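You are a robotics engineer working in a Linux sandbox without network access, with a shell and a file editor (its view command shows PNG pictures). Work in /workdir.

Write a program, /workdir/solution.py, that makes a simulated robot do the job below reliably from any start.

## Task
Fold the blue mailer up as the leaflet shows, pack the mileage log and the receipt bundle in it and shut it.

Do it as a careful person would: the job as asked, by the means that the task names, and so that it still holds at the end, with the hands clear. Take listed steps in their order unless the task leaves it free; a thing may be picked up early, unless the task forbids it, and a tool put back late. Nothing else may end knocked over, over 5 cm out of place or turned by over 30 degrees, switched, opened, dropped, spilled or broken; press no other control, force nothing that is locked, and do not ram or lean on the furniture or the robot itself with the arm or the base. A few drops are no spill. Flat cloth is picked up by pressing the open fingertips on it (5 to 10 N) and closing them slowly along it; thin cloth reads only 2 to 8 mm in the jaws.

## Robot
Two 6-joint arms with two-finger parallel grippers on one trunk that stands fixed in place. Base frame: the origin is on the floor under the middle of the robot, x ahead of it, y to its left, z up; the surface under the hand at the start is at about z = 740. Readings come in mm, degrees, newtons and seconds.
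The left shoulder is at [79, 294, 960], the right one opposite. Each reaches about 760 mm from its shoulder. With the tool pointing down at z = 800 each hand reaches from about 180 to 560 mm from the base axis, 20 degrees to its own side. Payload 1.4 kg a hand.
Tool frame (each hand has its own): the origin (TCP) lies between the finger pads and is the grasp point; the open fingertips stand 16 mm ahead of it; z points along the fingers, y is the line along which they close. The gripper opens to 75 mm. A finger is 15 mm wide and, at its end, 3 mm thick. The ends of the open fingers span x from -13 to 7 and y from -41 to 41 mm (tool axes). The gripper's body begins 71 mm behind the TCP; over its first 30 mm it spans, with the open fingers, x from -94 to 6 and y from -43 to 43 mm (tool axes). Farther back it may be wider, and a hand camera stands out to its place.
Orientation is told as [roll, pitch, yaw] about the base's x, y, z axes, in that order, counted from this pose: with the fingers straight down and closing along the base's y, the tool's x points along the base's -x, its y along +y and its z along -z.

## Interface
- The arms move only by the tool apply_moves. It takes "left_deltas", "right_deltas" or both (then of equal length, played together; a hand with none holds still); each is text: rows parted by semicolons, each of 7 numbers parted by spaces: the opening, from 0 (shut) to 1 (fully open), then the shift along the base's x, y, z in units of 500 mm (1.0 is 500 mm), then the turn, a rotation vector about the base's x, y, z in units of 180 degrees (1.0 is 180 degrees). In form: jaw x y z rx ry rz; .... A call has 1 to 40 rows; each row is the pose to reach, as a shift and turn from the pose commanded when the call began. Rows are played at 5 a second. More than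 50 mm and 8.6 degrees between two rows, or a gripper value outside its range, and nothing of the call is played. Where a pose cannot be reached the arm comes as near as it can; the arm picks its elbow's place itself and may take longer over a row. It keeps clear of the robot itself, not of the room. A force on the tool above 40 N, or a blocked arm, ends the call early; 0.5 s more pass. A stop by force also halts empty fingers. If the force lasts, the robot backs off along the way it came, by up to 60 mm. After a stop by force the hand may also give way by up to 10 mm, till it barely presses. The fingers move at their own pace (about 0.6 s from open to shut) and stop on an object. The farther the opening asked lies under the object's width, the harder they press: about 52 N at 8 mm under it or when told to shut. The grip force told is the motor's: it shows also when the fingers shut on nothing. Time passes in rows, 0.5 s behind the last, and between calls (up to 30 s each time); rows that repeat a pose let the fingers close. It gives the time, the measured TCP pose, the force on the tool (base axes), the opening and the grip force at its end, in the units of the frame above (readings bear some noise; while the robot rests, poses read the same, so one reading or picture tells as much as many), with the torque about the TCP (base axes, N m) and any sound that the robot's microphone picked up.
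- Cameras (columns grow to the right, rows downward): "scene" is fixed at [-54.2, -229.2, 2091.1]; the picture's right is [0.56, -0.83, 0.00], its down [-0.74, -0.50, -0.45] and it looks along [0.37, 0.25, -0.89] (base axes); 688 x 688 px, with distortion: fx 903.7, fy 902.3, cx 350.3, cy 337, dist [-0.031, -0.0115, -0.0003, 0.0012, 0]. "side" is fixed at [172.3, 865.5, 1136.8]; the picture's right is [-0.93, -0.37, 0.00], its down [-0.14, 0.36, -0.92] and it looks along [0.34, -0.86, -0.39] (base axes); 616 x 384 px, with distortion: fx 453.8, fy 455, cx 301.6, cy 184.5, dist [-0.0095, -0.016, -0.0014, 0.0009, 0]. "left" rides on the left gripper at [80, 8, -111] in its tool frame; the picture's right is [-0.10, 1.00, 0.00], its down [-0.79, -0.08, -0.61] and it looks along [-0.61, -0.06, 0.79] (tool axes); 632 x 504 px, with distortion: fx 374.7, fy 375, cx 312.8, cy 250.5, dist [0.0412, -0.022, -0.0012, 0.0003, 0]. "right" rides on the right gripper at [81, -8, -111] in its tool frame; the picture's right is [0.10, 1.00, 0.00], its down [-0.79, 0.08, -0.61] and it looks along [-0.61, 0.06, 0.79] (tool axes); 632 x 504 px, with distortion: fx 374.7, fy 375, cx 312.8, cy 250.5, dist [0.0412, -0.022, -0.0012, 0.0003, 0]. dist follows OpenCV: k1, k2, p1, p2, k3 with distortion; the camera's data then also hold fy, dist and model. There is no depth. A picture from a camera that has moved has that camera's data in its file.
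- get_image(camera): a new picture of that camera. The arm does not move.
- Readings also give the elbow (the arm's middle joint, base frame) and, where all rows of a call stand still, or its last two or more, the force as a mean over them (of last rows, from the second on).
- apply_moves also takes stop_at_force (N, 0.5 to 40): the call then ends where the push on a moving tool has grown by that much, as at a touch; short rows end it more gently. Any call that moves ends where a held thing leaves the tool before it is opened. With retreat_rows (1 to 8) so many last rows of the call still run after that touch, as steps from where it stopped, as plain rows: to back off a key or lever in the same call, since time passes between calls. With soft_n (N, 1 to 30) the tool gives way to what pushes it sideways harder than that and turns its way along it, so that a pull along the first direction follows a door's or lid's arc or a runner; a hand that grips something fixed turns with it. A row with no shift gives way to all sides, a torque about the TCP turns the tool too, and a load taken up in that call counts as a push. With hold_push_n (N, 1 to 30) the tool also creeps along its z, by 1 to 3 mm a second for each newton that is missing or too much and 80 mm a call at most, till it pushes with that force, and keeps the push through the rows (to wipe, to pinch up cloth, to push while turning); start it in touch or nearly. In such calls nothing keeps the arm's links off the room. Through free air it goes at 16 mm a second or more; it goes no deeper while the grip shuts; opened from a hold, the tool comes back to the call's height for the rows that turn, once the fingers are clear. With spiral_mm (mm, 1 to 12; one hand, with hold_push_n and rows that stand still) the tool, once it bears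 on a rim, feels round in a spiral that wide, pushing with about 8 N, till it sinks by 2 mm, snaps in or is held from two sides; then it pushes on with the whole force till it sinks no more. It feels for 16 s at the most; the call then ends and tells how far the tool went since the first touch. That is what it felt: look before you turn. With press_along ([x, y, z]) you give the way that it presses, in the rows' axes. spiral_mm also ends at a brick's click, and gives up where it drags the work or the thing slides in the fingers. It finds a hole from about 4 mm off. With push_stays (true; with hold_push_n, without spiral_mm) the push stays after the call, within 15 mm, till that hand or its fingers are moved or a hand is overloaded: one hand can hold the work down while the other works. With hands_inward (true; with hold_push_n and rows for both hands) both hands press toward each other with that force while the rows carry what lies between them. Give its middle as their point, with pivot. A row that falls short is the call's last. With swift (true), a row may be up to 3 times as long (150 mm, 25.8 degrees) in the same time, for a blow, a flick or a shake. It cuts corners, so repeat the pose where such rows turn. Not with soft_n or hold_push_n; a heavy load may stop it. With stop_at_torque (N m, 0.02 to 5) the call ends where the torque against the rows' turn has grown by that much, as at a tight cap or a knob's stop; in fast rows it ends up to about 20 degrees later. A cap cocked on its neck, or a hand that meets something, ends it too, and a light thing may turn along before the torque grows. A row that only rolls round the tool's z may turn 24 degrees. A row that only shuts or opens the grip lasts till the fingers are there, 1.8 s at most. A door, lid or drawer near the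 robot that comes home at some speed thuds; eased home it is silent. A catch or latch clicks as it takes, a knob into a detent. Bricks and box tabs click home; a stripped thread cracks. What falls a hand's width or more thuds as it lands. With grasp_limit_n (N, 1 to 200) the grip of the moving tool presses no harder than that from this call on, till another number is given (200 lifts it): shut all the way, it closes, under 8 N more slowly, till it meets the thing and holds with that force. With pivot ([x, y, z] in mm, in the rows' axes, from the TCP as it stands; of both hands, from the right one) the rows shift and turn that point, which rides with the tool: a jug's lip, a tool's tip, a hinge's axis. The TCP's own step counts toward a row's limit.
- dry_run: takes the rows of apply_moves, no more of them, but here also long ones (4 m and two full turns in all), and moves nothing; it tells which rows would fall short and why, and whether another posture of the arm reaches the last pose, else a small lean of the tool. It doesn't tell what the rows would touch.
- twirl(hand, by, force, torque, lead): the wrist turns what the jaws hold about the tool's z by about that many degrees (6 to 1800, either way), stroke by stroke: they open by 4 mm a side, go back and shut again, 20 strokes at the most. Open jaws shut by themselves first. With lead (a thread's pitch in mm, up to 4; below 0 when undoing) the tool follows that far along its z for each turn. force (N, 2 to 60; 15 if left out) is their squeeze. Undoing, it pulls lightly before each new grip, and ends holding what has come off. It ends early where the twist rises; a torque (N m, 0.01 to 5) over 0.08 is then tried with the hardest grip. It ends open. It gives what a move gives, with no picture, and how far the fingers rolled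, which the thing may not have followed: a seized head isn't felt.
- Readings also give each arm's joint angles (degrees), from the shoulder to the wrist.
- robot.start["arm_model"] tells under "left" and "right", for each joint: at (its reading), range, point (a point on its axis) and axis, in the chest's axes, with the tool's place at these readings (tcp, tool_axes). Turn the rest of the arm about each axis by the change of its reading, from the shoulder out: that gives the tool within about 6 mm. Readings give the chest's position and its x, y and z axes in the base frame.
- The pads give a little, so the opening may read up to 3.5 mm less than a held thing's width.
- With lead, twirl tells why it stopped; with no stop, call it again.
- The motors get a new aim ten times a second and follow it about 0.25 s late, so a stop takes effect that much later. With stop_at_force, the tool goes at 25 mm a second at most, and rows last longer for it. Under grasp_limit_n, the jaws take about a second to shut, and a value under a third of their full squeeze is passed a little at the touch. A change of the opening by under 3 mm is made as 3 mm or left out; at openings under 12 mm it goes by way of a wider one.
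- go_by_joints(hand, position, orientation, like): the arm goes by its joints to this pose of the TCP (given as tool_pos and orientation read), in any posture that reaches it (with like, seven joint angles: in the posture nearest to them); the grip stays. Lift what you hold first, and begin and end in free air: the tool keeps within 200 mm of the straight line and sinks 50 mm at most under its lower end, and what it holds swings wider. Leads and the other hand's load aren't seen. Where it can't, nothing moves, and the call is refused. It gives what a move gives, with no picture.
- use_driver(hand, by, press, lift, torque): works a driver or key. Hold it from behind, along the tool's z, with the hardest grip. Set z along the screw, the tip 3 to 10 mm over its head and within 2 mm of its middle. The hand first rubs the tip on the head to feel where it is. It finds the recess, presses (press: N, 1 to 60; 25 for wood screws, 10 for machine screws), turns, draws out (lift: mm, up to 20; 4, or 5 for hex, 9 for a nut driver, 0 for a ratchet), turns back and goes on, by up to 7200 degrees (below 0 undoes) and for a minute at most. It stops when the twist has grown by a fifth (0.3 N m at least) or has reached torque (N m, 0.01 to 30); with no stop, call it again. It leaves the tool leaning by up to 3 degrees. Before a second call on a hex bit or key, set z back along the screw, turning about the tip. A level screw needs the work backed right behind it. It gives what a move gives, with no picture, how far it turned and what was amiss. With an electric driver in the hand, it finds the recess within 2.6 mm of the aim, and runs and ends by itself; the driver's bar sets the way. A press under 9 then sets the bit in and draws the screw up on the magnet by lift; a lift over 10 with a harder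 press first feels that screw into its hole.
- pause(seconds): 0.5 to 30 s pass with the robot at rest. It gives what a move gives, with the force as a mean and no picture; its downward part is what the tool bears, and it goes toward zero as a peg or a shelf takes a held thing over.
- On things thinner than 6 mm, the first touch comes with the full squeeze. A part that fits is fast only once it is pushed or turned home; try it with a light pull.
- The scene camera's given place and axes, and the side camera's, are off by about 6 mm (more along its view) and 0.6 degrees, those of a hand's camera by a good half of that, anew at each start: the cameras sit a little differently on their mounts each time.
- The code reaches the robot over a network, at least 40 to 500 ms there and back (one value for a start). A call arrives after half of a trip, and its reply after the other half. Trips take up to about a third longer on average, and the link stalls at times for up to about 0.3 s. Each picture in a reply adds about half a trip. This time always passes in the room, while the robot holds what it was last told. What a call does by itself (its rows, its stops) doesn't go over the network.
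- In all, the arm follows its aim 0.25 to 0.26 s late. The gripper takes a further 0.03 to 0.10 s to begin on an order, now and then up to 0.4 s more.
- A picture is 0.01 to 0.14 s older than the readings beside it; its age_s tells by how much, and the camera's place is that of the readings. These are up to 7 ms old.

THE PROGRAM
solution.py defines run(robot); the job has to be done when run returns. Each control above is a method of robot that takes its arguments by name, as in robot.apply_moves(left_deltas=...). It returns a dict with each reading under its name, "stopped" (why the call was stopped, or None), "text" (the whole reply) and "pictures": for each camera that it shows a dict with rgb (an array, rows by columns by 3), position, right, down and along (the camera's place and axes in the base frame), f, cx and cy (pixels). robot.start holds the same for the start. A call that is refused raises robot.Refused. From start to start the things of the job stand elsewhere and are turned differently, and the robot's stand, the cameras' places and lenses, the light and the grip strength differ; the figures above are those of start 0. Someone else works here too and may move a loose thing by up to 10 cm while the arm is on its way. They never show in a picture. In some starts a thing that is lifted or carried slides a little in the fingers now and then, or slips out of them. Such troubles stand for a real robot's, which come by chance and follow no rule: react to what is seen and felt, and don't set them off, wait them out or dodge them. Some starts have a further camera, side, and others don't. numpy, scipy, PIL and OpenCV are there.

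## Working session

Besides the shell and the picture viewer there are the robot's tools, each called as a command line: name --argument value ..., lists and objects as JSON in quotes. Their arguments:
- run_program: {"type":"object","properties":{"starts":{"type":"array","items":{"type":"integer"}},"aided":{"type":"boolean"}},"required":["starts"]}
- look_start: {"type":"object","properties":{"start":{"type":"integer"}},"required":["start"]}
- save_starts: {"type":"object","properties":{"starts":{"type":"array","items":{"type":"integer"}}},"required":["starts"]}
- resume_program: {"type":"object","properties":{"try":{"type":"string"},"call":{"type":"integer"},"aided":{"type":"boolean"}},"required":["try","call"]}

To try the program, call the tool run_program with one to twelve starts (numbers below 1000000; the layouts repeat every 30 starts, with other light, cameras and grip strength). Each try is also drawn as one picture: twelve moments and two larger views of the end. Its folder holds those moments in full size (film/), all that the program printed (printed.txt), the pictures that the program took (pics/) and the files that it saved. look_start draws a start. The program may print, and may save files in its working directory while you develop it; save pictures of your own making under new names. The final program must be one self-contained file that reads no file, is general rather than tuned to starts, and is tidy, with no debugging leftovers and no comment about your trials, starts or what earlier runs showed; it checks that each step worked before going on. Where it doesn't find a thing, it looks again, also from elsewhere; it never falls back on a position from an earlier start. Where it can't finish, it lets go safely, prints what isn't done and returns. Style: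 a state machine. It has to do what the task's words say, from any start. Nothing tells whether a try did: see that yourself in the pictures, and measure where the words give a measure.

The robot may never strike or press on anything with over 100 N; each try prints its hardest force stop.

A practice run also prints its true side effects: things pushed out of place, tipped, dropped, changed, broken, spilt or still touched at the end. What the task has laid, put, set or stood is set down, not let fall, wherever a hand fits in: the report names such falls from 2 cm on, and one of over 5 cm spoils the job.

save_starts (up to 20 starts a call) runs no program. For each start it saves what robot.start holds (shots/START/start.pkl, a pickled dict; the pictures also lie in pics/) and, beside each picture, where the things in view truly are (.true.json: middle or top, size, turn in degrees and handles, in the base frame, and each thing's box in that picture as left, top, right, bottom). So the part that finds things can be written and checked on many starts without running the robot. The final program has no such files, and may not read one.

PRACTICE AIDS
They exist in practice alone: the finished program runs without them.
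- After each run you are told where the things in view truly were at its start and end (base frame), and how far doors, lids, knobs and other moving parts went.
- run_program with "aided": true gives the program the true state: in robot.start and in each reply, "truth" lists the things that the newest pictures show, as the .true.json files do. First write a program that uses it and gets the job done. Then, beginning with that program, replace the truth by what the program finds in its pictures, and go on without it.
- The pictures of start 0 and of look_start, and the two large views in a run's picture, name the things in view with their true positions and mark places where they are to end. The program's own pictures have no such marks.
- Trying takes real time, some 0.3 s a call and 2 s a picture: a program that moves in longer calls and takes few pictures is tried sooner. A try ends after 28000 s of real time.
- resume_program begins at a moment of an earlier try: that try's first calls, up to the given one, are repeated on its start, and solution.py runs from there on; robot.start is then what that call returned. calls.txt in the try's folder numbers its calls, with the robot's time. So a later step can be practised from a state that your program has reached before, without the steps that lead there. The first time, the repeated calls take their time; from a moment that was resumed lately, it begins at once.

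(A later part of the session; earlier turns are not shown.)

```bash
cd /workdir; ls -R runs/003_start0; cat runs/003_start0/calls.txt; grep -v "^left_\|^right_\|^chest" runs/003_start0/printed.txt | cut -c1-900
```

```text
runs/003_start0:
calls.txt
film
film.png
pics
printed.txt
solution.py

runs/003_start0/film:
00_0s.png
01_0s.png
02_0s.png
03_10s.png
04_10s.png
05_10s.png
06_10s.png
07_10s.png
08_10s.png
09_13s.png
10_13s.png
11_13s.png

runs/003_start0/pics:
000_left.json
000_left.png
000_right.json
000_right.png
000_scene.json
000_scene.png
000_side.json
000_side.png
002_left.json
002_left.png
007_left.json
007_left.png
008_side.json
008_side.png
1 2.4 s apply_moves
2 2.6 s get_image
3 2.8 s dry_run
4 9.8 s apply_moves
5 11.4 s pause
6 11.6 s get_image
7 11.8 s get_image
8 12.9 s apply_moves
/workdir/runs/003_start0 ['.link', 'solution.py', 'printed.txt', 'pics'] True ['Refused', '__class__', '__delattr__', '__dict__', '__dir__', '__doc__', '__eq__', '__firstlineno__', '__format__', '__ge__', '__getattr__', '__getattribute__', '__getstate__', '__gt__', '__hash__', '__init__', '__init_subclass__', '__le__', '__lt__', '__module__', '__ne__', '__new__', '__reduce__', '__reduce_ex__', '__repr__', '__setattr__', '__sizeof__', '__static_attributes__', '__str__', '__subclasshook__', '__weakref__', '_answer', '_n', 'start']
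1.1858344078063965
{'stopped': None, 't': 2.4, 'left_tool_pos': [346.8, 192.1, 903.5], 'left_orientation': [0.1, -0.5, 0.3], 'left_ft_force': [0.1, 0.7, 0.6], 'left_mean force': [0.78, -0.16, 0.42], 'left_torque': [-0.04, 0.05, 0.01], 'left_width': 0.0, 'left_gripper_force': 40.2, 'left_joint angles': [18.2, 18.2, 0.0, 100.9, 60.5, 90.3, 18.4], 'left_elbow': [156.9, 268.0, 1211.0], 'right_tool_pos': [285.4, -431.2, 951.2], 'right_orientation': [-0.9, 0.6, -0.1], 'right_ft_force': [0.5, -0.3, -0.3], 'right_mean force': [0.11, 0.0, -0.04], 'right_torque': [0.0, 0.01, 0.01], 'right_width': 75.0, 'right_gripper_force': 0.1, 'right_joint angles': [-25.4, 6.5, 0.0, 104.4, 69.2, 91.1, -25.3], 'right_elbow': [105.0, -320.9, 1221.9], "left joints allow a turn about the tool's z of": [140.0, -100.0], 'chest position': [-0.0, 0.1, 959.9], 'chest axes': [[1.0, 0.0, 0.0], [0.0, 1.0, 0.0], [0.0, 0.0, 1.0]]}
TEXT t: 2.4
left joints allow a turn about the tool's z of: [140.0, -100.0]
PICS {} 16
0.5264599323272705
{'stopped': None, 'taken': ''}
TEXT taken
PICS {'left': ['position', 'right', 'down', 'along', 'f', 'cx', 'cy', 'fy', 'dist', 'model', 'age_s', 'rgb']} 16
[{'name': 'blue mailer', 'centre': [359.0, 214.0, 741.0], 'size': [166.0, 93.0, 3.0], 'yaw': -68.0, 'tilt': 0, 'foot_top_z': [740.0, 743.0]}, {'name': 'mileage log', 'centre': [499.0, -200.0, 752.0], 'size': [112.0, 52.0, 16.0], 'yaw': -160.0, 'tilt': 0, 'foot_top_z': [744.0, 760.0]}, {'name': 'blue mailer inside', 'top': [362.0, 215.0, 743.0], 'size': [122.0, 66.0], 'yaw': -68.0}, {'name': 'receipt bundle', 'centre': [471.0, -104.0, 752.0], 'size': [100.0, 50.0, 16.0], 'yaw': -169.0, 'tilt': 0, 'foot_top_z': [744.0, 760.0]}, {'name': 'blue mailer front wall', 'centre': [291.0, 186.0, 741.0], 'moves': 'turns', 'axis': [-0.38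, 0.92, 0.0], 'pivot': [316.0, 196.0, 741.0], 'now': 0.0, 'shut_open': [90.0, 0.0]}, {'name': 'blue mailer back wall', 'centre': [427.0, 242.0, 741.0], 'moves': 'turns', 'axis': [0.38, -0.92, 0.0], 'pivot': [402.0, 231.0, 741.0], 'now': -0.0, 'shut_open': [90.0, 0.0]}
0.17963480949401855
{'stopped': None, 'text': 'left hand would fall short: row 2 (row 2: joint 4 at its end (1 is at the shoulder); short by 278.0 mm and 0.0 degrees; no clear posture reaches the last pose from here)', 'left hand would fall short': 'row 2 (row 2: joint 4 at its end (1 is at the shoulder); short by 278.0 mm and 0.0 degrees; no clear posture reaches the last pose from here)', 'truth': [{'name': 'blue mailer', 'centre': [359.0, 214.0, 741.0], 'size': [166.0, 93.0, 3.0], 'yaw': -68.0, 'tilt': 0, 'foot_top_z': [740.0, 743.0]}, {'name': 'mileage log', 'centre': [499.0, -200.0, 752.0], 'size': [112.0, 52.0, 16.0], 'yaw': -160.0, 'tilt': 0, 'foot_top_z': [744.0, 760.0]}, {'name': 'blue mailer inside', 'top': [362.0, 215.0, 743.0], 'size': [122.0, 66.0], 'yaw': -68.0}, {'name': 'receipt bundle', 'centre': [471.0, -104.0, 752.0], 'size': [100.0, 50.0, 16.0], 'yaw': -169.0, 'tilt': 0, 'foot_top_z': [7
3.8039181232452393
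{'stopped': "stopped in row 16 (left hand): the force on the tool changed by as much as was asked; the commanded pose now lies on the row's line, as far along as the tool got", 't': 9.8, 'left_tool_pos': [347.4, 192.5, 759.8], 'left_orientation': [0.2, -0.4, 0.3], 'left_ft_force': [-0.4, 0.4, 0.6], 'left_torque': [-0.01, 0.02, 0.05], 'left_width': 0.0, 'left_gripper_force': 40.1, 'left_joint angles': [18.1, 34.2, 0.0, 114.4, 31.1, 90.3, 18.4], 'left_elbow': [220.1, 248.1, 1178.0], 'right_tool_pos': [285.4, -431.2, 951.2], 'right_orientation': [-0.9, 0.6, -0.1], 'right_ft_force': [-1.1, -0.1, -0.1], 'right_torque': [-0.02, 0.02, 0.0], 'right_width': 75.0, 'right_gripper_force': 0.0, 'right_joint angles': [-25.4, 6.5, 0.0, 104.4, 69.2, 91.1, -25.3], 'right_elbow': [105.0, -320.9, 1221.9], "left joints allow a turn about the tool's z of": [140.0, -100.0], 'chest position': [-0.0, 0.1, 959.9
TEXT t: 9.8
left joints allow a turn about the tool's z of: [140.0, -100.0]
stopped in row 16 (left hand): the force on the tool changed by as much as was asked; the commanded pose now lies on the row's line, as far along as the tool got
PICS {} 16
{'stopped': None, 't': 11.4, 'left_tool_pos': [347.8, 192.2, 759.4], 'left_orientation': [0.2, -0.5, 0.3], 'left_ft_force': [-1.3, 0.2, 0.8], 'left_mean force': [0.58, -0.38, 0.25], 'left_torque': [-0.03, 0.0, 0.01], 'left_width': 0.0, 'left_gripper_force': 40.5, 'left_joint angles': [18.1, 34.2, 0.0, 114.5, 30.8, 90.3, 18.4], 'left_elbow': [220.1, 248.1, 1178.0], 'right_tool_pos': [285.4, -431.2, 951.2], 'right_orientation': [-0.9, 0.6, -0.1], 'right_ft_force': [0.1, -0.1, -1.2], 'right_mean force': [0.0, -0.01, -0.11], 'right_torque': [0.06, 0.02, -0.01], 'right_width': 75.0, 'right_gripper_force': 0.1, 'right_joint angles': [-25.4, 6.5, 0.0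, 104.4, 69.2, 91.1, -25.3], 'right_elbow': [105.0, -320.9, 1221.9], 'chest position': [-0.0, 0.1, 959.9], 'chest axes': [[1.0, 0.0, 0.0], [0.0, 1.0, 0.0], [0.0, 0.0, 1.0]]}
TEXT t: 11.4
PICS {} 16
{'stopped': None, 't': 12.9, 'left_tool_pos': [345.3, 193.1, 805.9], 'left_orientation': [0.3, -0.1, 0.1], 'left_ft_force': [-0.7, 1.0, -1.3], 'left_torque': [0.0, -0.04, 0.04], 'left_width': 0.0, 'left_gripper_force': 40.1, 'left_joint angles': [18.1, 27.5, 0.0, 112.2, 40.4, 90.3, 18.2], 'left_elbow': [195.0, 255.9, 1193.9], 'right_tool_pos': [285.4, -431.2, 951.2], 'right_orientation': [-0.9, 0.6, -0.1], 'right_ft_force': [0.3, 0.5, -0.3], 'right_torque': [0.01, -0.01, -0.03], 'right_width': 75.0, 'right_gripper_force': 0.0, 'right_joint angles': [-25.4, 6.5, 0.0, 104.4, 69.2, 91.1, -25.3], 'right_elbow': [105.0, -320.9, 1221.9], "left joints allow a turn about the tool's z of": [140.0, -100.0], 'chest position': [-0.0, 0.1, 959.9], 'chest axes': [[1.0, 0.0, 0.0], [0.0, 1.0, 0.0], [0.0, 0.0, 1.0]]}
TEXT t: 12.9
left joints allow a turn about the tool's z of: [140.0, -100.0]
PICS {} 16
```

View /workdir/runs/003_start0/film.png

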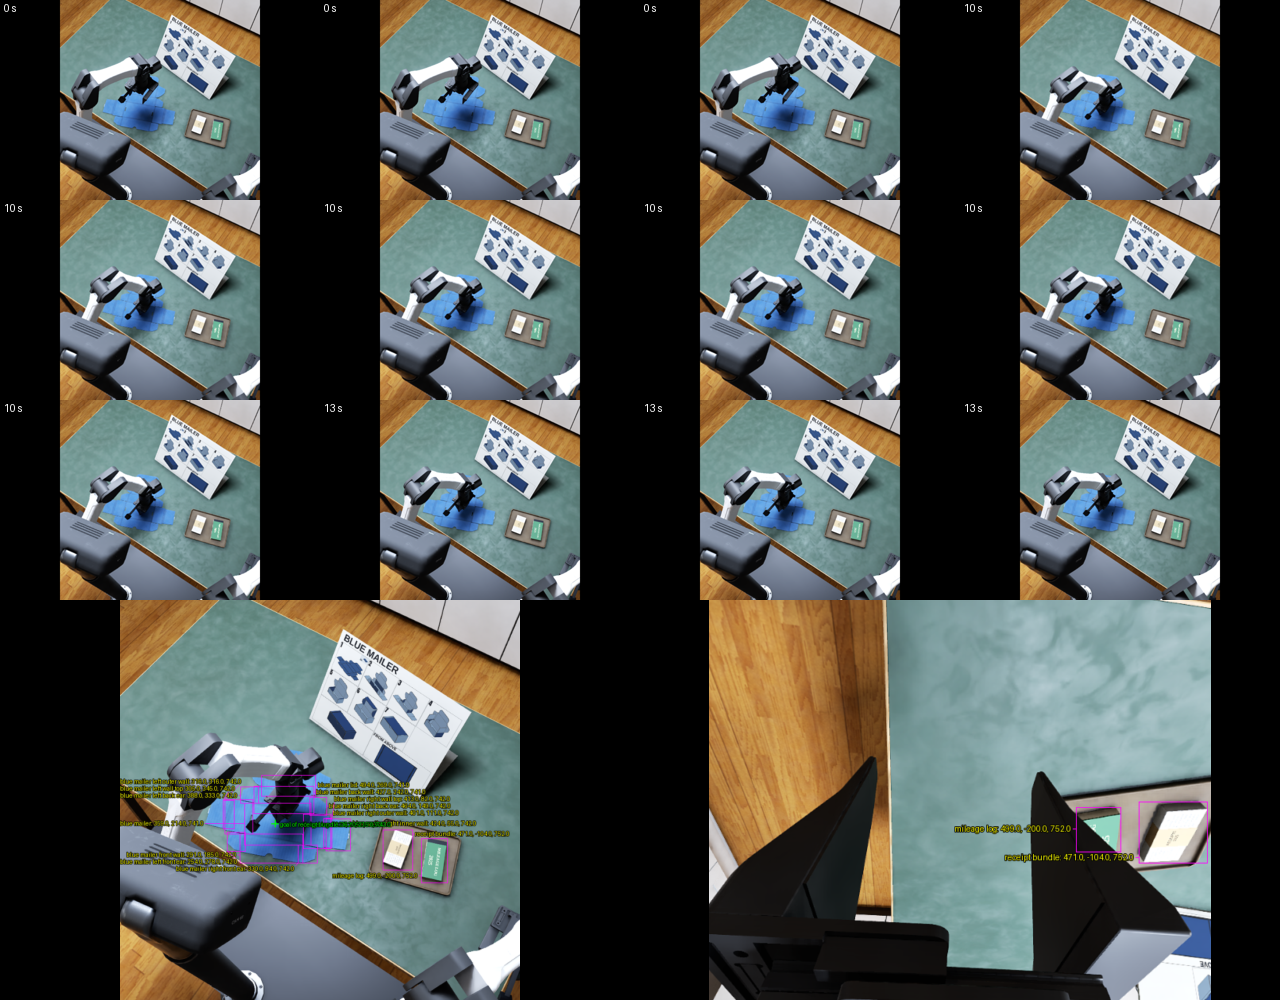

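```bash
cd /workdir; python3 - <<'E'
import cv2,numpy as np
d='runs/003_start0/pics/'
a=cv2.imread(d+'002_left.png');b=cv2.imread(d+'007_left.png');c=cv2.imread(d+'008_side.png')
cv2.imwrite('pics/v.png',np.vstack([np.hstack([a,b]),cv2.resize(c,(1264,788),interpolation=cv2.INTER_CUBIC)]))
E
```

```text
(no output)
```

View /workdir/pics/v.png

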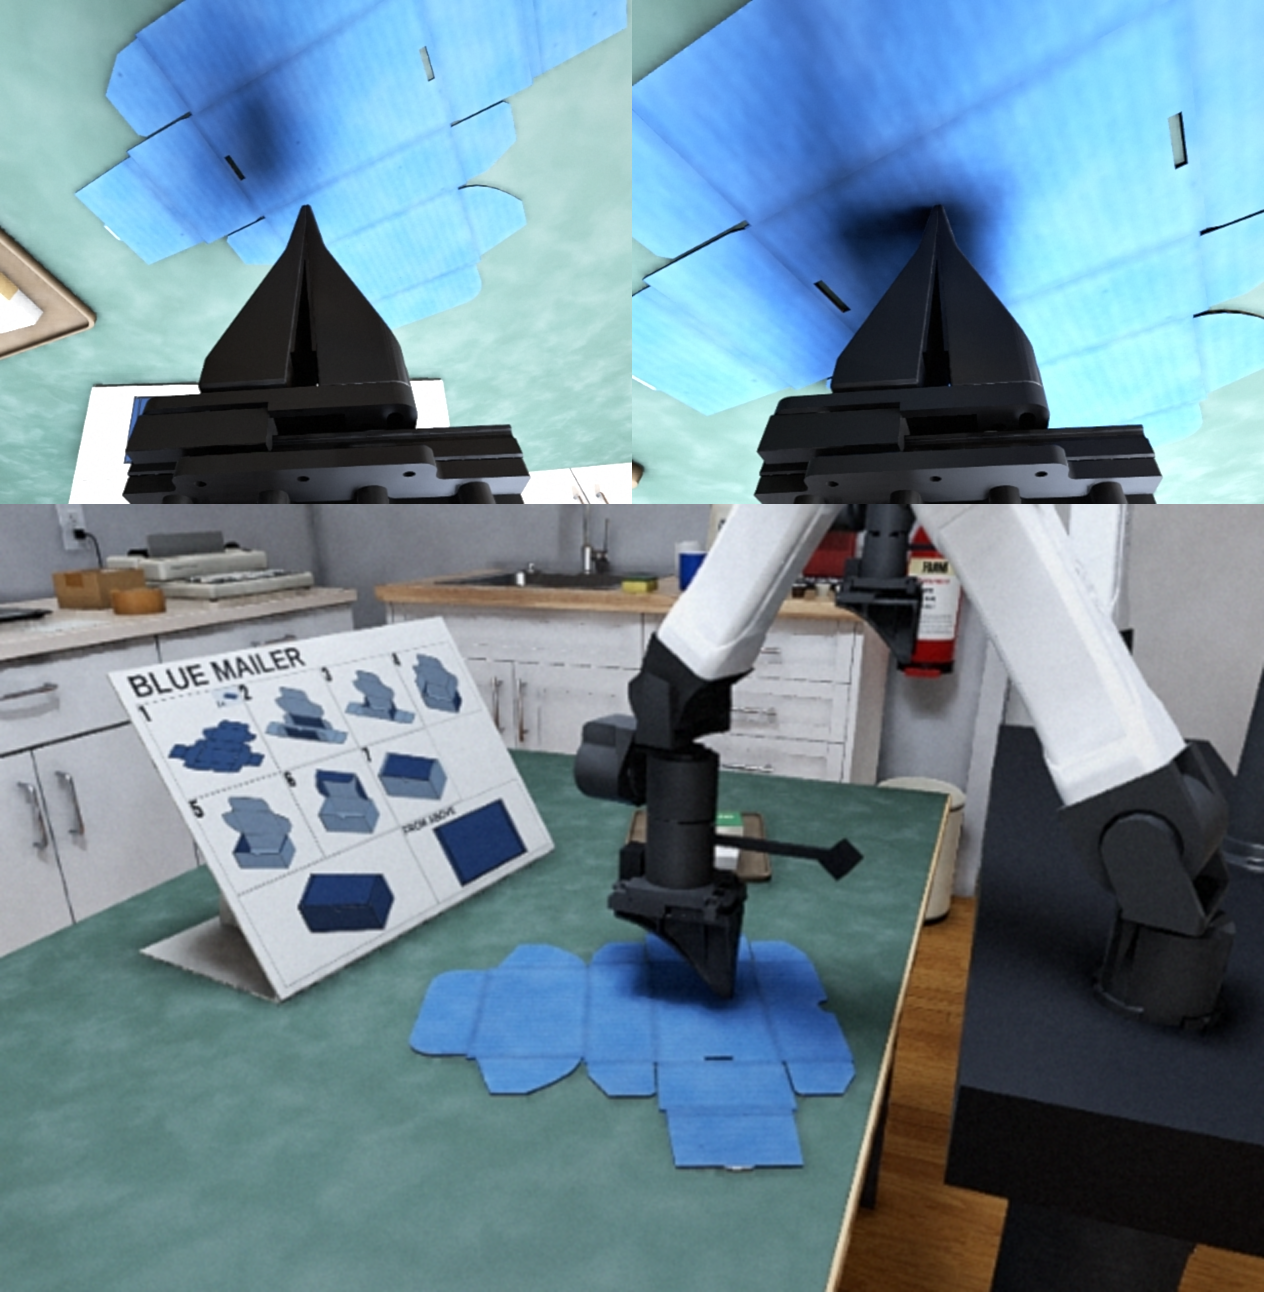

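```bash
mkdir -p /workdir/dev; cd /workdir; cat > dev/lib.py <<'E'
import numpy as np, cv2, json, pickle, os, time
from scipy.spatial.transform import Rotation as Rot
np.set_printoptions(precision=1, suppress=True, linewidth=200)
R0=np.diag([-1.,1,-1])
def rx(a): return Rot.from_euler('x',a,degrees=True).as_matrix()
def ry(a): return Rot.from_euler('y',a,degrees=True).as_matrix()
def rz(a): return Rot.from_euler('z',a,degrees=True).as_matrix()
def rv(v): return Rot.from_rotvec(np.radians(v)).as_matrix()
def logR(R): return np.degrees(Rot.from_matrix(R).as_rotvec())
def rpy2R(o): return Rot.from_euler('xyz',o,degrees=True).as_matrix()@R0
def R2rpy(R): return Rot.from_matrix(R@R0).as_euler('xyz',degrees=True)
def T(R=None,p=None):
    M=np.eye(4)
    if R is not None: M[:3,:3]=R
    if p is not None: M[:3,3]=p
    return M
inv=np.linalg.inv
def ap(M,P): return np.asarray(P,float)@M[:3,:3].T+M[:3,3]
def interp(A,B,s): return T(rv(logR(B[:3,:3]@A[:3,:3].T)*s)@A[:3,:3],A[:3,3]+(B[:3,3]-A[:3,3])*s)
def camT(c):
    R=np.array([c['right'],c['down'],c['along']],float).T
    u,_,vt=np.linalg.svd(R); return T(u@vt,c['position'])
def camK(c): return np.array([[c['f'],0,c['cx']],[0,c.get('fy',c['f']),c['cy']],[0,0,1.]]),np.array(c.get('dist',[0]*5),float)
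def proj(c,Pc):
    Pc=np.asarray(Pc,float); z=np.maximum(Pc[...,2],1e-3); x=Pc[...,0]/z; y=Pc[...,1]/z
    k1,k2,p1,p2,k3=c.get('dist',[0]*5); r2=np.minimum(x*x+y*y,2.0); g=1+k1*r2+k2*r2*r2+k3*r2**3
    return np.stack([c['f']*(x*g+2*p1*x*y+p2*(r2+2*x*x))+c['cx'],c.get('fy',c['f'])*(y*g+p1*(r2+2*y*y)+2*p2*x*y)+c['cy']],-1)
class Arm:
    def __init__(s,m,chest=(0,0,960.)):
        k=[0,1,3,4,5,6]
        s.at=np.array(m['at'])[k]; s.rng=np.array(m['range'])[k]; s.pt=np.array(m['point'])[k]+chest
        s.ax=np.array(m['axis'])[k]; s.ax/=np.linalg.norm(s.ax,axis=1)[:,None]
        u,_,vt=np.linalg.svd(np.array(m['tool_axes']).T); s.T0=T(u@vt,np.array(m['tcp'])+chest)
    def fk(s,q,full=False):
        M=np.eye(4); P=[];A=[];Ms=[]
        for i in range(6):
            P.append(ap(M,s.pt[i])); A.append(M[:3,:3]@s.ax[i])
            R=cv2.Rodrigues(s.ax[i]*np.radians(q[i]-s.at[i]))[0]; M=M@T(R,s.pt[i]-R@s.pt[i]); Ms.append(M)
        M=M@s.T0
        return (M,np.array(P),np.array(A),Ms) if full else M
    def ik(s,G,q=None,it=40):
        q=np.array(s.at if q is None else q,float)
        for _ in range(it):
            M,P,A,_=s.fk(q,True)
            e=np.r_[G[:3,3]-M[:3,3],200*cv2.Rodrigues(G[:3,:3]@M[:3,:3].T)[0].ravel()]
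            if np.abs(e).max()<.05: break
            J=np.vstack([np.cross(A,M[:3,3]-P).T,200*A.T])
            d=np.degrees(np.linalg.solve(J.T@J+25*np.eye(6),J.T@e)); d*=min(1,25/np.abs(d).max())
            q=np.clip(q+d,s.rng[:,0],s.rng[:,1])
        return q,np.linalg.norm(e)
class Bot:
    def __init__(s,robot):
        s.robot=robot; s.r=robot.start; s.truth={}; s.n=0; s.log=[]
        s.cmd={h:s.meas(h) for h in('left','right')}
        s.jaw={h:min(1,s.r[h+'_width']/75) if s.r[h+'_gripper_force']<10 else 0 for h in('left','right')}
        s.take(robot.start)
    def take(s,r):
        if 'left_tool_pos' in r: s.r=r
        for t in r.get('truth',[]): s.truth[t['name'].replace('blue mailer ','')]=t
        s.fresh=[t['name'].replace('blue mailer ','') for t in r.get('truth',[])]
        return r
    def meas(s,h): return T(rpy2R(s.r[h+'_orientation']),s.r[h+'_tool_pos'])
    def q(s,h): return np.array(s.r[h+'_joint angles'])[[0,1,3,4,5,6]]
    def boxT(s):
        m=s.truth['blue mailer']; return T(rz(m['yaw']+90),[m['centre'][0],m['centre'][1],740])
    def angles(s):
        m=s.truth['blue mailer']
        return f"box {m['centre']} yaw {m['yaw']} tilt {m['tilt']} "+' '.join(f"{''.join(w[0] for w in n.split())}={s.truth[n]['now']:.0f}" for n in sorted(s.fresh) if 'now' in s.truth[n] and abs(s.truth[n]['now'])>.6)
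    def play(s,left=None,right=None,step=20,rot=6,hold=0,**kw):
        """left/right: list of (pose, jaw) waypoints (jaw None keeps)."""
        W={h:w for h,w in(('left',left),('right',right)) if w is not None}
        n=max(len(w) for w in W.values()); rows={h:[] for h in W}; cur={h:(s.cmd[h],s.jaw[h]) for h in W}
        for i in range(n):
            nx={h:W[h][min(i,len(W[h])-1)] for h in W}
            nx={h:(v if isinstance(v,tuple) else (v,None)) for h,v in nx.items()}
            nx={h:(cur[h][0] if v[0] is None else v[0],cur[h][1] if v[1] is None else v[1]) for h,v in nx.items()}
            k=max(1,*[int(np.ceil(max(np.linalg.norm(nx[h][0][:3,3]-cur[h][0][:3,3])/step,np.linalg.norm(logR(nx[h][0][:3,:3]@cur[h][0][:3,:3].T))/rot)-1e-6)) for h in W])
            for j in range(1,k+1):
                for h in W: rows[h].append((interp(cur[h][0],nx[h][0],j/k),cur[h][1]+(nx[h][1]-cur[h][1])*j/k))
            cur=nx
        for h in W: rows[h]+= [rows[h][-1]]*hold
        N=len(next(iter(rows.values())))
        for a in range(0,N,40):
            args={}
            for h in W:
                C=s.cmd[h]
                args[h+'_deltas']=';'.join(f"{j:.4f} "+' '.join(f'{x:.6f}' for x in np.r_[(P[:3,3]-C[:3,3])/500,logR(P[:3,:3]@C[:3,:3].T)/180]) for P,j in rows[h][a:a+40])
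            r=s.take(s.robot.apply_moves(**args,**kw))
            extra=[l for l in r['text'].split('\n') if not l.startswith(('t:','left_','right_','chest','left joints','right joints'))]
            if extra: print('   >>',r['t'],extra)
            if r['stopped']:
                for h in W:
                    seq=[(s.cmd[h],s.jaw[h])]+rows[h][a:a+40]; M=s.meas(h); best=None
                    for (A,ja),(B,jb) in zip(seq,seq[1:]):
                        for u in np.linspace(0,1,21):
                            X=interp(A,B,u); d=np.linalg.norm(X[:3,3]-M[:3,3])+2*np.linalg.norm(logR(X[:3,:3]@M[:3,:3].T))
                            if best is None or d<best[0]: best=(d,X,jb)
                    s.cmd[h],s.jaw[h]=best[1:]
                return r
            for h in W: s.cmd[h],s.jaw[h]=rows[h][min(a+40,N)-1]
        return r
    def go(s,h,*w,**kw): return s.play(**{h:list(w)},**kw)
    def shift(s,h,d,**kw): return s.go(h,T(p=d)@s.cmd[h],**kw)
    def pic(s,cam,tag=''):
        r=s.take(s.robot.get_image(camera=cam)); p=r['pictures'][cam]
        s.n+=1
        rec=dict(p,cam=cam,tag=tag,read={k:v for k,v in s.r.items() if k not in('pictures','truth','text')},truth=dict(s.truth),fresh=s.fresh)
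        pickle.dump(rec,open(f'snap_{s.n:03d}_{cam}.pkl','wb'))
        return p
    def snap(s,tag,cams=('side','scene')):
        for c in cams: s.pic(c,tag)
        print(f"[{tag}] t={s.r['t']}",s.angles())
    def status(s,h,B=None):
        M=s.meas(h); B=np.eye(4) if B is None else B
        print(f"   {h} pos {(inv(B)@M)[:3,3]} lag {B[:3,:3].T@(s.cmd[h][:3,3]-M[:3,3])} F {B[:3,:3].T@np.array(s.r.get(h+'_mean force',s.r[h+'_ft_force']))} w {s.r[h+'_width']} q {s.q(h)}")
def tool(tip,z=(0,0,-1),x=None,y=None,off=(0,0,16)):
    z=np.array(z,float); z/=np.linalg.norm(z)
    if x is not None:
        x=np.array(x,float); x-=z*(x@z); x/=np.linalg.norm(x); y=np.cross(z,x)
    else:
        y=np.array(y,float); y-=z*(y@z); y/=np.linalg.norm(y); x=np.cross(y,z)
    R=np.array([x,y,z]).T
    return T(R,np.array(tip,float)-R@np.array(off,float))
E
cat > dev/sheet.py <<'E'
import sys,glob,pickle,cv2,numpy as np,os
def sheet(run,cams=None,sel=None,cols=3,w=632,out='/workdir/pics/v.png',crop=True):
    sys.path.insert(0,'/workdir/dev'); from lib import camT,proj,ap,inv
    ims=[]
    for f in sorted(glob.glob(run+'/snap_*.pkl')):
        n=int(os.path.basename(f).split('_')[1]); 
        if sel and not(sel[0]<=n<=sel[1]): continue
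        p=pickle.load(open(f,'rb'))
        if cams and p['cam'] not in cams: continue
        im=np.ascontiguousarray(p['rgb'][...,::-1]); h=int(w*.8)
        if p['cam'] in('left','right'): im=cv2.resize(im[::-1,::-1],(w,h),interpolation=cv2.INTER_AREA)
        else:
            c=np.array(p['truth']['blue mailer']['centre'])+[0,0,40] if 'blue mailer' in p['truth'] else np.array([320,130,780.])
            Pc=ap(inv(camT(p)),c); u=proj(p,Pc); half=230*p['f']/Pc[2]; k=w/2/half
            im=cv2.warpAffine(im,np.array([[k,0,w/2-k*u[0]],[0,k,h/2-k*u[1]]]),(w,h),flags=cv2.INTER_CUBIC)
        im=np.ascontiguousarray(im)
        im=(255*(im/255.)**.8).astype(np.uint8)
        cv2.putText(im,f"{n} {p['cam']} {p['tag']}",(4,18),0,.55,(0,0,0),3);cv2.putText(im,f"{n} {p['cam']} {p['tag']}",(4,18),0,.55,(0,255,255),1)
        ims.append(im)
    while len(ims)%cols: ims.append(ims[0]*0)
    cv2.imwrite(out,np.vstack([np.hstack(ims[i:i+cols]) for i in range(0,len(ims),cols)]))
if __name__=='__main__':
    import argparse; a=argparse.ArgumentParser(); a.add_argument('-r',default=None); a.add_argument('-c',default=''); a.add_argument('-s',type=int,nargs=2); a.add_argument('-n',type=int,default=3); a.add_argument('-w',type=int,default=500)
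    a=a.parse_args(); run=sorted(glob.glob('/workdir/runs/'+(a.r or '')+'*'))[-1]; print(run)
    sheet(run,a.c.split(',') if a.c else None,a.s,a.n,a.w)
E
cat > solution.py <<'E'
import sys
sys.path.insert(0,'/workdir/dev')
def run(robot):
    import exp
    exp.run(robot)
E
cat > dev/exp.py <<'E'
from lib import *
def run(robot):
    b=Bot(robot); B=b.boxT()
    for i,(x,y,z,yaw) in enumerate([(0,0,230,0),(130,0,200,0),(0,110,150,0),(0,-110,150,0),(-50,70,90,0),(80,70,90,0),(150,70,90,0),(210,40,90,0),(20,160,90,0),(-60,0,90,0)]):
        b.go('left',(B@tool([x,y,z],x=[-1,0,0]),1),step=40,hold=1); b.status('left',B); b.pic('left',f'{x},{y},{z}')
    # gripper portraits
    b.go('left',T(R0,[340,120,900]),step=40)
    b.go('right',T(rz(90)@ry(-35)@R0,[340,-50,900]),step=40); b.status('right'); b.pic('right','open')
    b.go('left',(None,0),hold=3); b.pic('right','shut')
    b.go('left',T(rz(-90)@R0,[340,120,900]),step=40); b.pic('right','shut')
    b.go('left',(None,1),hold=3); b.pic('right','open')
E
```

```text
(no output)
```

run_program --starts '[0]' --aided true

```text
start 0: the program ran to its end; ended at 33 s after 29 calls; force stops 0; side effects: none; picture: runs/004_start0/film.png
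truly, at the start (base frame, mm): blue mailer middle [359.0, 214.0, 741.0], turned -68.0 degrees; mileage log middle [499.0, -200.0, 752.0], turned -160.0 degrees; blue mailer inside top [362.0, 215.0, 743.0], turned -68.0 degrees; receipt bundle middle [471.0, -104.0, 752.0], turned -169.0 degrees; blue mailer front wall middle [291.0, 186.0, 741.0], turned to 0.0 degrees (shut 90.0, open 0.0); blue mailer back wall middle [427.0, 242.0, 741.0], turned to -0.0 degrees (shut 90.0, open 0.0); blue mailer right outer wall middle [401.0, 111.0, 741.0], turned to -0.0 degrees (shut 90.0, open 0.0); blue mailer right front ear middle [330.0, 94.0, 741.0], turned to -0.0 degrees (shut 90.0, open 0.0); blue mailer left outer wall middle [316.0, 316.0, 741.0], turned to -0.0 degrees (shut 90.0, open 0.0); blue mailer right back ear middle [464.0, 149.0, 741.0], turned to 0.0 degrees (shut 90.0, open 0.0); blue mailer left front ear middle [254.0, 278.0, 741.0], turned to -0.0 degrees (shut 90.0, open 0.0); blue mailer right wall top middle [413.0, 82.0, 741.0], turned to -0.0 degrees (shut 90.0, open 0.0); blue mailer left back ear middle [388.0, 333.0, 741.0], turned to 0.0 degrees (shut 90.0, open 0.0); blue mailer left wall top middle [305.0, 345.0, 741.0], turned to -0.0 degrees (shut 90.0, open 0.0); blue mailer right inner wall middle [424.0, 55.0, 741.0], turned to -0.0 degrees (shut 90.0, open 0.0); blue mailer lid middle [494.0, 269.0, 741.0], turned to -0.0 degrees (shut 90.0, open 0.0)
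truly, at the end (base frame, mm): blue mailer middle [359.0, 214.0, 741.0], turned -68.0 degrees; mileage log middle [499.0, -200.0, 752.0], turned -160.0 degrees; blue mailer inside top [362.0, 215.0, 743.0], turned -68.0 degrees; receipt bundle middle [471.0, -104.0, 752.0], turned -169.0 degrees; blue mailer right front ear middle [330.0, 94.0, 741.0], turned to -0.0 degrees (shut 90.0, open 0.0); blue mailer right outer wall middle [401.0, 111.0, 741.0], turned to -0.0 degrees (shut 90.0, open 0.0); blue mailer front wall middle [291.0, 186.0, 741.0], turned to 0.0 degrees (shut 90.0, open 0.0); blue mailer right wall top middle [413.0, 82.0, 741.0], turned to -0.0 degrees (shut 90.0, open 0.0); blue mailer right inner wall middle [424.0, 55.0, 741.0], turned to -0.0 degrees (shut 90.0, open 0.0); blue mailer right back ear middle [464.0, 149.0, 741.0], turned to 0.0 degrees (shut 90.0, open 0.0); blue mailer back wall middle [427.0, 242.0, 741.0], turned to -0.0 degrees (shut 90.0, open 0.0); records tray middle [485.0, -152.0, 745.0], turned -164.0 degrees; blue mailer left front ear middle [254.0, 278.0, 741.0], turned to -0.0 degrees (shut 90.0, open 0.0); blue mailer left outer wall middle [316.0, 316.0, 741.0], turned to -0.0 degrees (shut 90.0, open 0.0); blue mailer right lid wing middle [529.0, 184.0, 741.0], turned to 0.0 degrees (shut 90.0, open 0.0); blue mailer lid middle [494.0, 269.0, 741.0], turned to -0.0 degrees (shut 90.0, open 0.0)
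truly, parts that move: blue mailer front wall turns from 90 (shut) to 0 (open) degrees: 0 at the start, 0 to 0 on the way, 0 at the end; blue mailer back wall turns from 90 (shut) to 0 (open) degrees: -0 at the start, -0 to -0 on the way, -0 at the end; blue mailer right outer wall turns from 90 (shut) to 0 (open) degrees: -0 at the start, -0 to -0 on the way, -0 at the end; blue mailer right front ear turns from 90 (shut) to 0 (open) degrees: -0 at the start, -0 to -0 on the way, -0 at the end; blue mailer left outer wall turns from 90 (shut) to 0 (open) degrees: -0 at the start, -0 to -0 on the way, -0 at the end; blue mailer right back ear turns from 90 (shut) to 0 (open) degrees: 0 at the start, 0 to 0 on the way, 0 at the end; blue mailer left front ear turns from 90 (shut) to 0 (open) degrees: -0 at the start, -0 to -0 on the way, -0 at the end; blue mailer right wall top turns from 90 (shut) to 0 (open) degrees: -0 at the start, -0 to -0 on the way, -0 at the end
   left pos [ -0.5  -0.7 244.4] lag [0.5 0.7 1.6] F [-0.3  0.9 -0.3] w 75.0 q [11.9 16.4 84.7 78.9 90.3 33.5]
   left pos [131.8  -1.9 213.1] lag [-1.8  1.9  2.9] F [-2.4  1.2 -1.7] w 75.0 q [ 2.7 46.3 45.6 86.8 90.1 24.8]
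   left pos [ -0.8 109.6 165.5] lag [0.8 0.4 0.5] F [ 1.8 -0.7  0. ] w 75.0 q [ -6.    8.9 112.2  59.3  90.2  16.1]
   left pos [   0.4 -110.7  166.8] lag [-0.4  0.7 -0.8] F [-1.1  1.6 -1. ] w 75.0 q [24.2 33.7 77.5 68.4 89.9 46.2]
   left pos [-50.6  68.6 105.6] lag [0.6 1.4 0.4] F [ 1.1  0.2 -0.5] w 75.0 q [  5.4   8.  128.2  44.   90.1  27.5]
   left pos [ 79.4  68.7 106.7] lag [ 0.6  1.3 -0.7] F [-0.6  0.7 -0.2] w 75.0 q [-3.5 30.7 96.4 52.5 90.2 18.7]
   left pos [150.4  69.4 107.8] lag [-0.4  0.6 -1.8] F [-2.8  0.5  0.4] w 75.0 q [-6.3 45.4 71.4 62.6 90.2 15.8]
   left pos [225.5  37.4 113.2] lag [-15.5   2.6  -7.2] F [-6.   2.  -0.3] w 75.0 q [-5.2 71.2 20.8 83.2 90.2 16.8]
   left pos [ 25.4 159.7 110.1] lag [-5.4  0.3 -4.1] F [ 3.1 -0.3  0.5] w 75.0 q [-16.1  16.1 116.9  46.4  90.3   6. ]
   left pos [-60.4   0.2 106.8] lag [ 0.4 -0.2 -0.8] F [-0.4  0.3  0.8] w 75.0 q [ 17.9  13.4 121.4  45.   90.   39.9]
   right pos [337.  -52.9 899.9] lag [3.  2.9 0.1] F [2.4 0.7 0.3] w 75.0 q [ 34.2  11.2 113.1  34.2  61.9 -49.9]
```

```bash
cd /workdir; python3 dev/sheet.py -n 4 -w 500
```

```text
/workdir/runs/004_start0
```

View /workdir/pics/v.png

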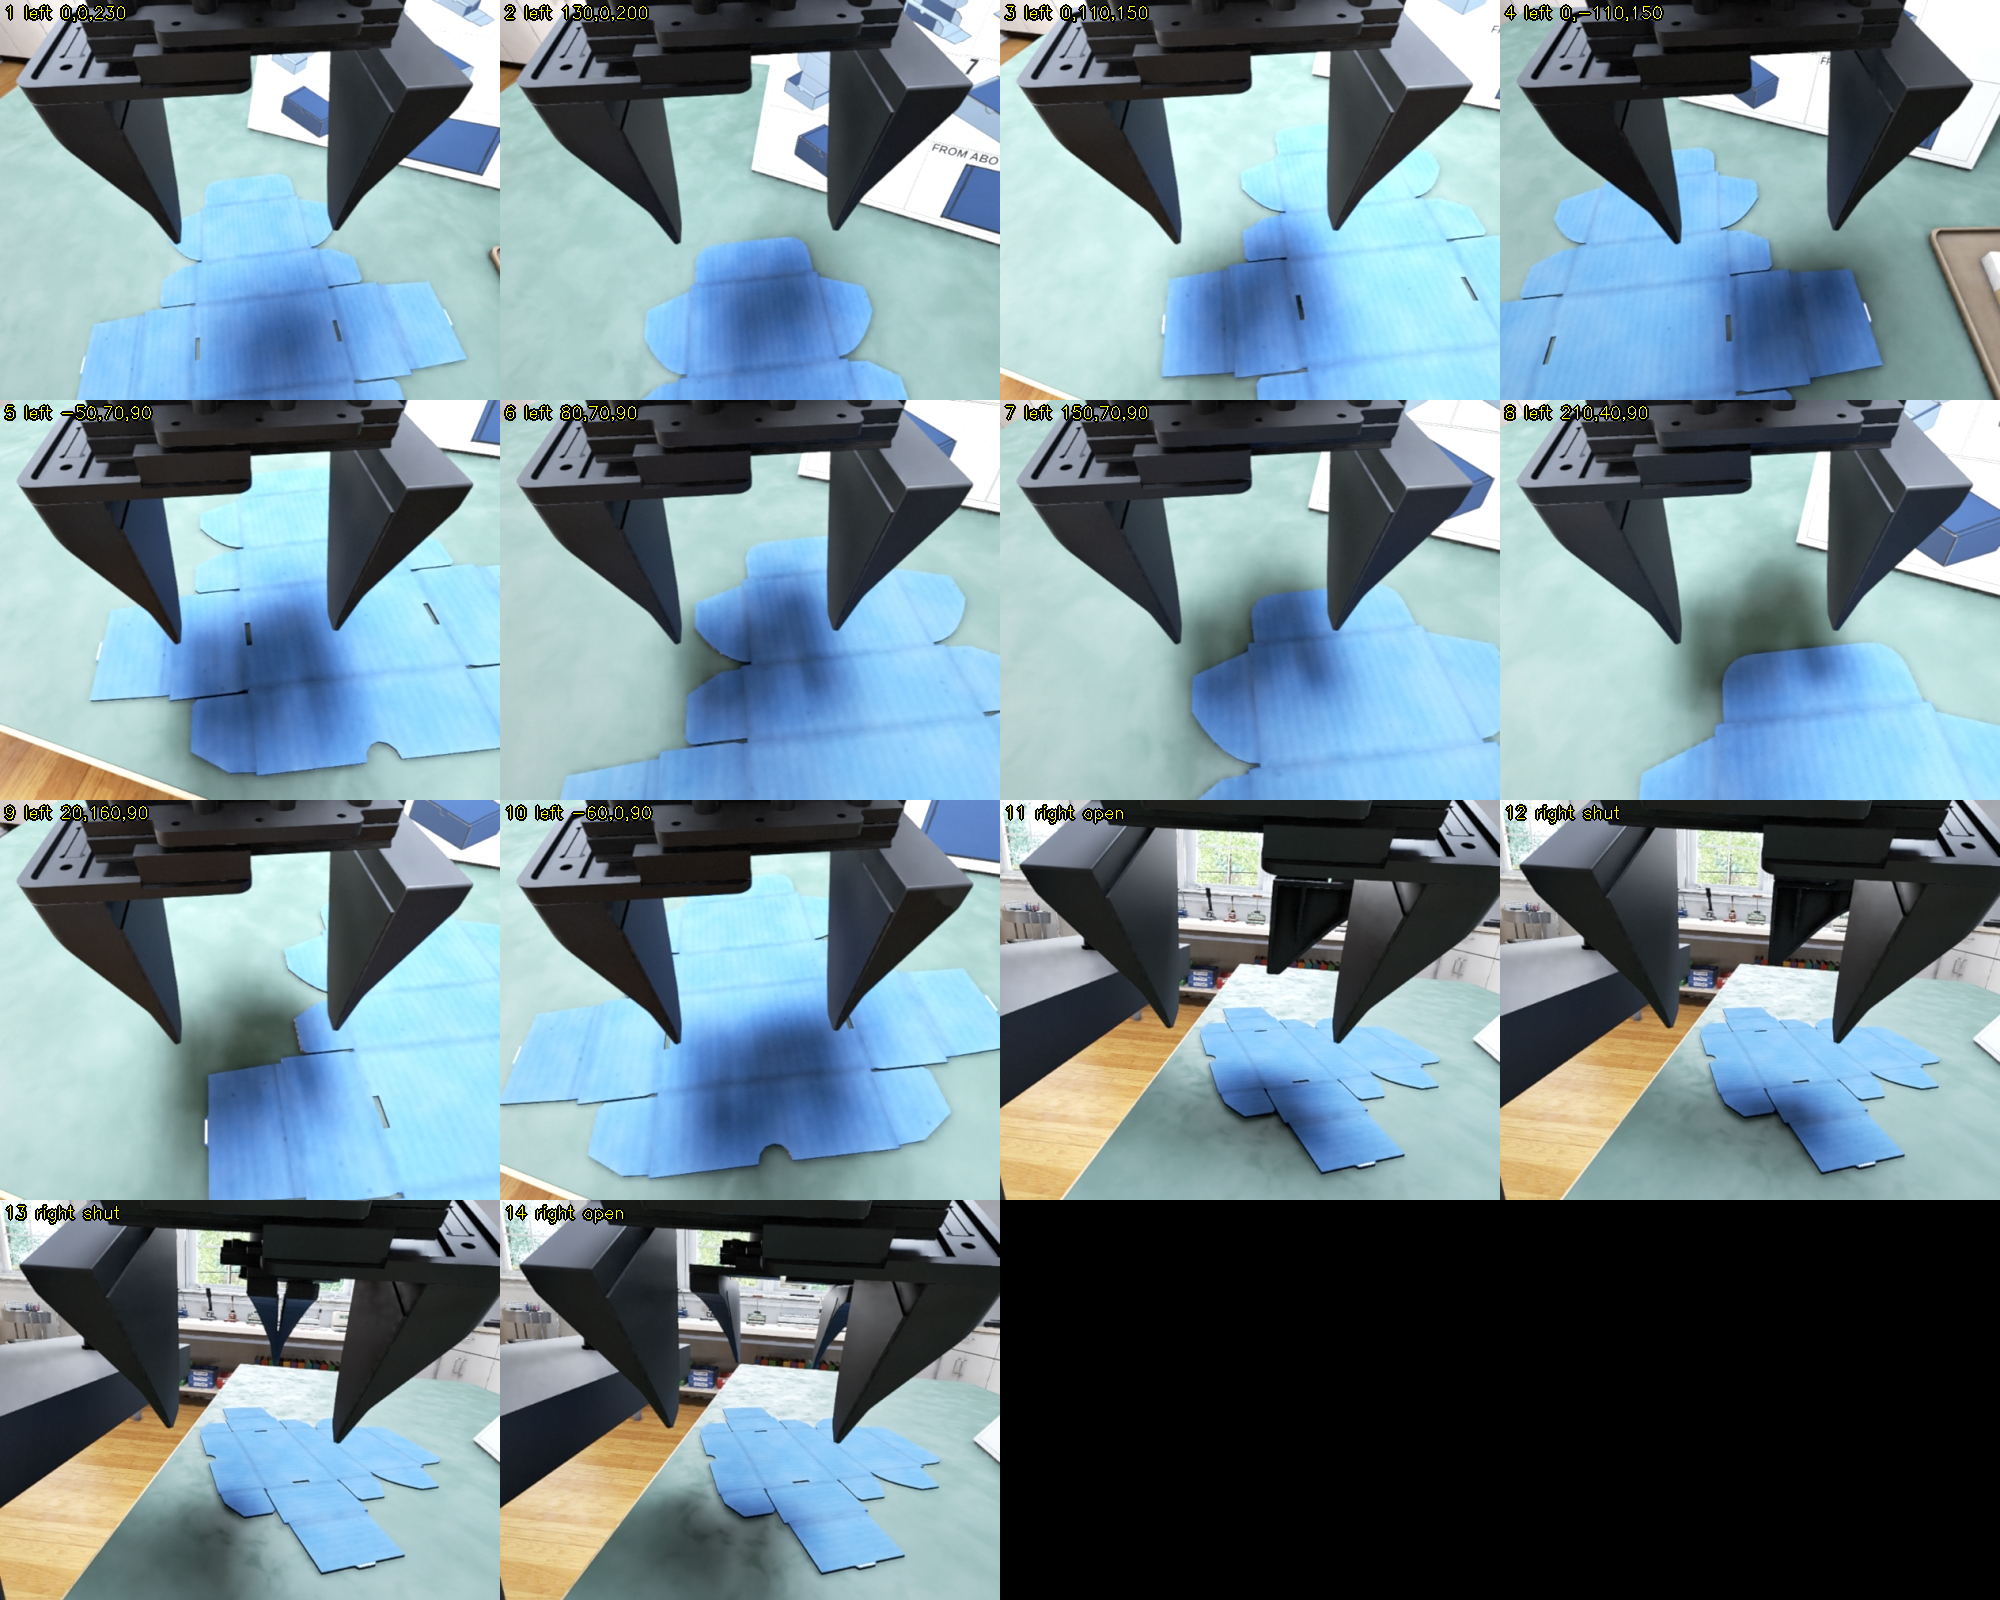

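```bash
cd /workdir; cat > dev/rect.py <<'E'
from lib import *
def rect(p,C,x0,x1,y0,y1,k=5,z=3):
    X,Y=np.meshgrid(np.arange(x1,x0,-1/k),np.arange(y1,y0,-1/k),indexing='ij')
    u=proj(p,ap(inv(C),np.stack([X,Y,0*X+z],-1))).astype(np.float32)
    im=cv2.remap(np.ascontiguousarray(p['rgb'][...,::-1]),u[...,0],u[...,1],cv2.INTER_CUBIC)
    return im
def grid(im,x0,x1,y0,y1,k,st=20):
    for x in range(int(np.ceil(x0/st))*st,x1,st):
        r=int((x1-x)*k); cv2.line(im,(0,r),(im.shape[1],r),(0,0,255),1); cv2.putText(im,str(x),(2,r-2),0,.45,(0,0,0),1)
    for y in range(int(np.ceil(y0/st))*st,y1,st):
        c=int((y1-y)*k); cv2.line(im,(c,0),(c,im.shape[0]),(0,0,255),1); cv2.putText(im,str(y),(c+2,12),0,.45,(0,0,0),1)
    return im
if __name__=='__main__':
    B=T(rz(22.3),[359,213.7,740]); ims=[]
    for n in (1,2):
        p=pickle.load(open(f'/workdir/runs/004_start0/snap_{n:03d}_left.pkl','rb'))
        a=(-110,250,-210,210); ims.append(grid(rect(p,inv(B)@camT(p),*a,k=2.3),*a,2.3))
    cv2.imwrite('/workdir/pics/v.png',np.hstack(ims))
E
cd dev; python3 rect.py
```

```text
(no output)
```

View /workdir/pics/v.png

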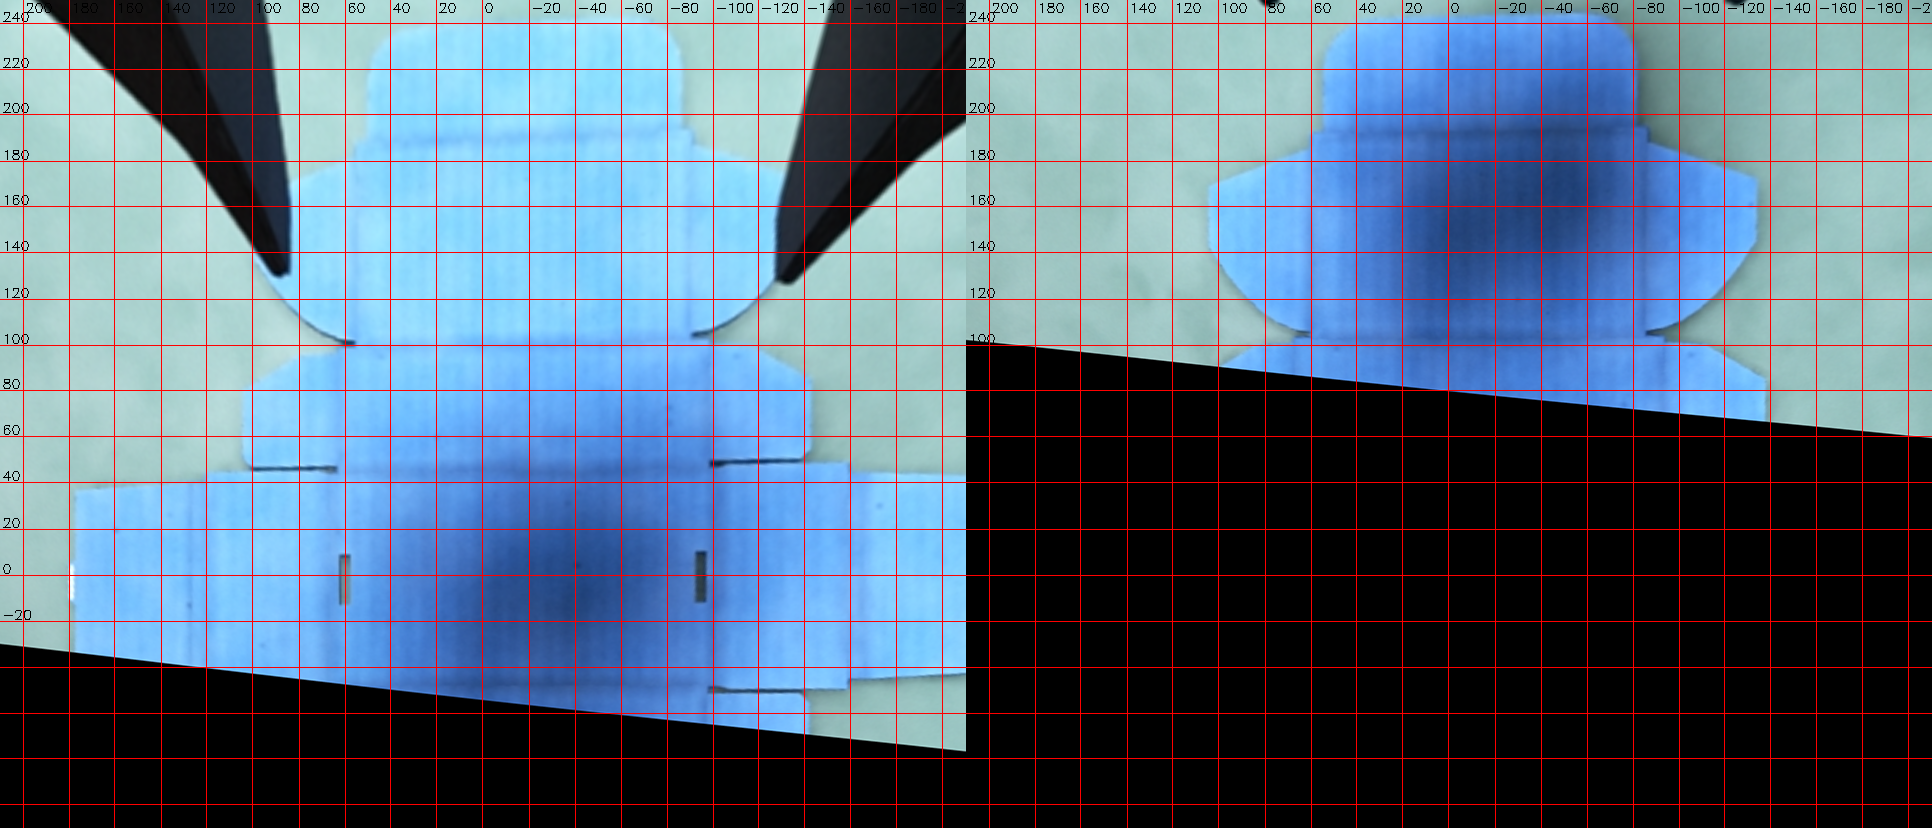

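```bash
cd /workdir; cat > dev/exp.py <<'E'
from lib import *
def run(robot):
    b=Bot(robot); B=b.boxT()
    def L(tip,tilt=30): return B@tool(tip,z=[0,-np.sin(np.radians(tilt)),-np.cos(np.radians(tilt))],x=[-1,0,0])
    def Rr(tip): return B@tool(tip,z=[0,.4,-1],x=[-1,0,0])
    b.play(left=[(L([22,215,200]),0),(L([22,215,25]),0)],right=[(Rr([0,-30,200]),0),(Rr([0,-30,25]),0)],step=40)
    b.shift('right',[0,0,-40],step=3,stop_at_force=5); b.status('right',B)
    b.shift('right',[0,0,-4],hold=3); b.status('right',B)
    b.shift('left',[0,0,-40],step=3,stop_at_force=4); b.status('left',B)
    b.snap('touch',('left','side'))
    for i in range(5):
        b.shift('left',[0,-4,0],hold=2); b.status('left',B); print(b.angles())
    b.snap('pushed',('left','side'))
    for i in range(6):
        b.shift('left',[0,-1,3],hold=2); b.status('left',B); print(b.angles())
    b.snap('lifted',('left','side'))
    for i in range(6):
        b.shift('left',[0,-8,3],hold=2); b.status('left',B); print(b.angles())
    b.snap('in',('left','side'))
E
```

```text
(no output)
```

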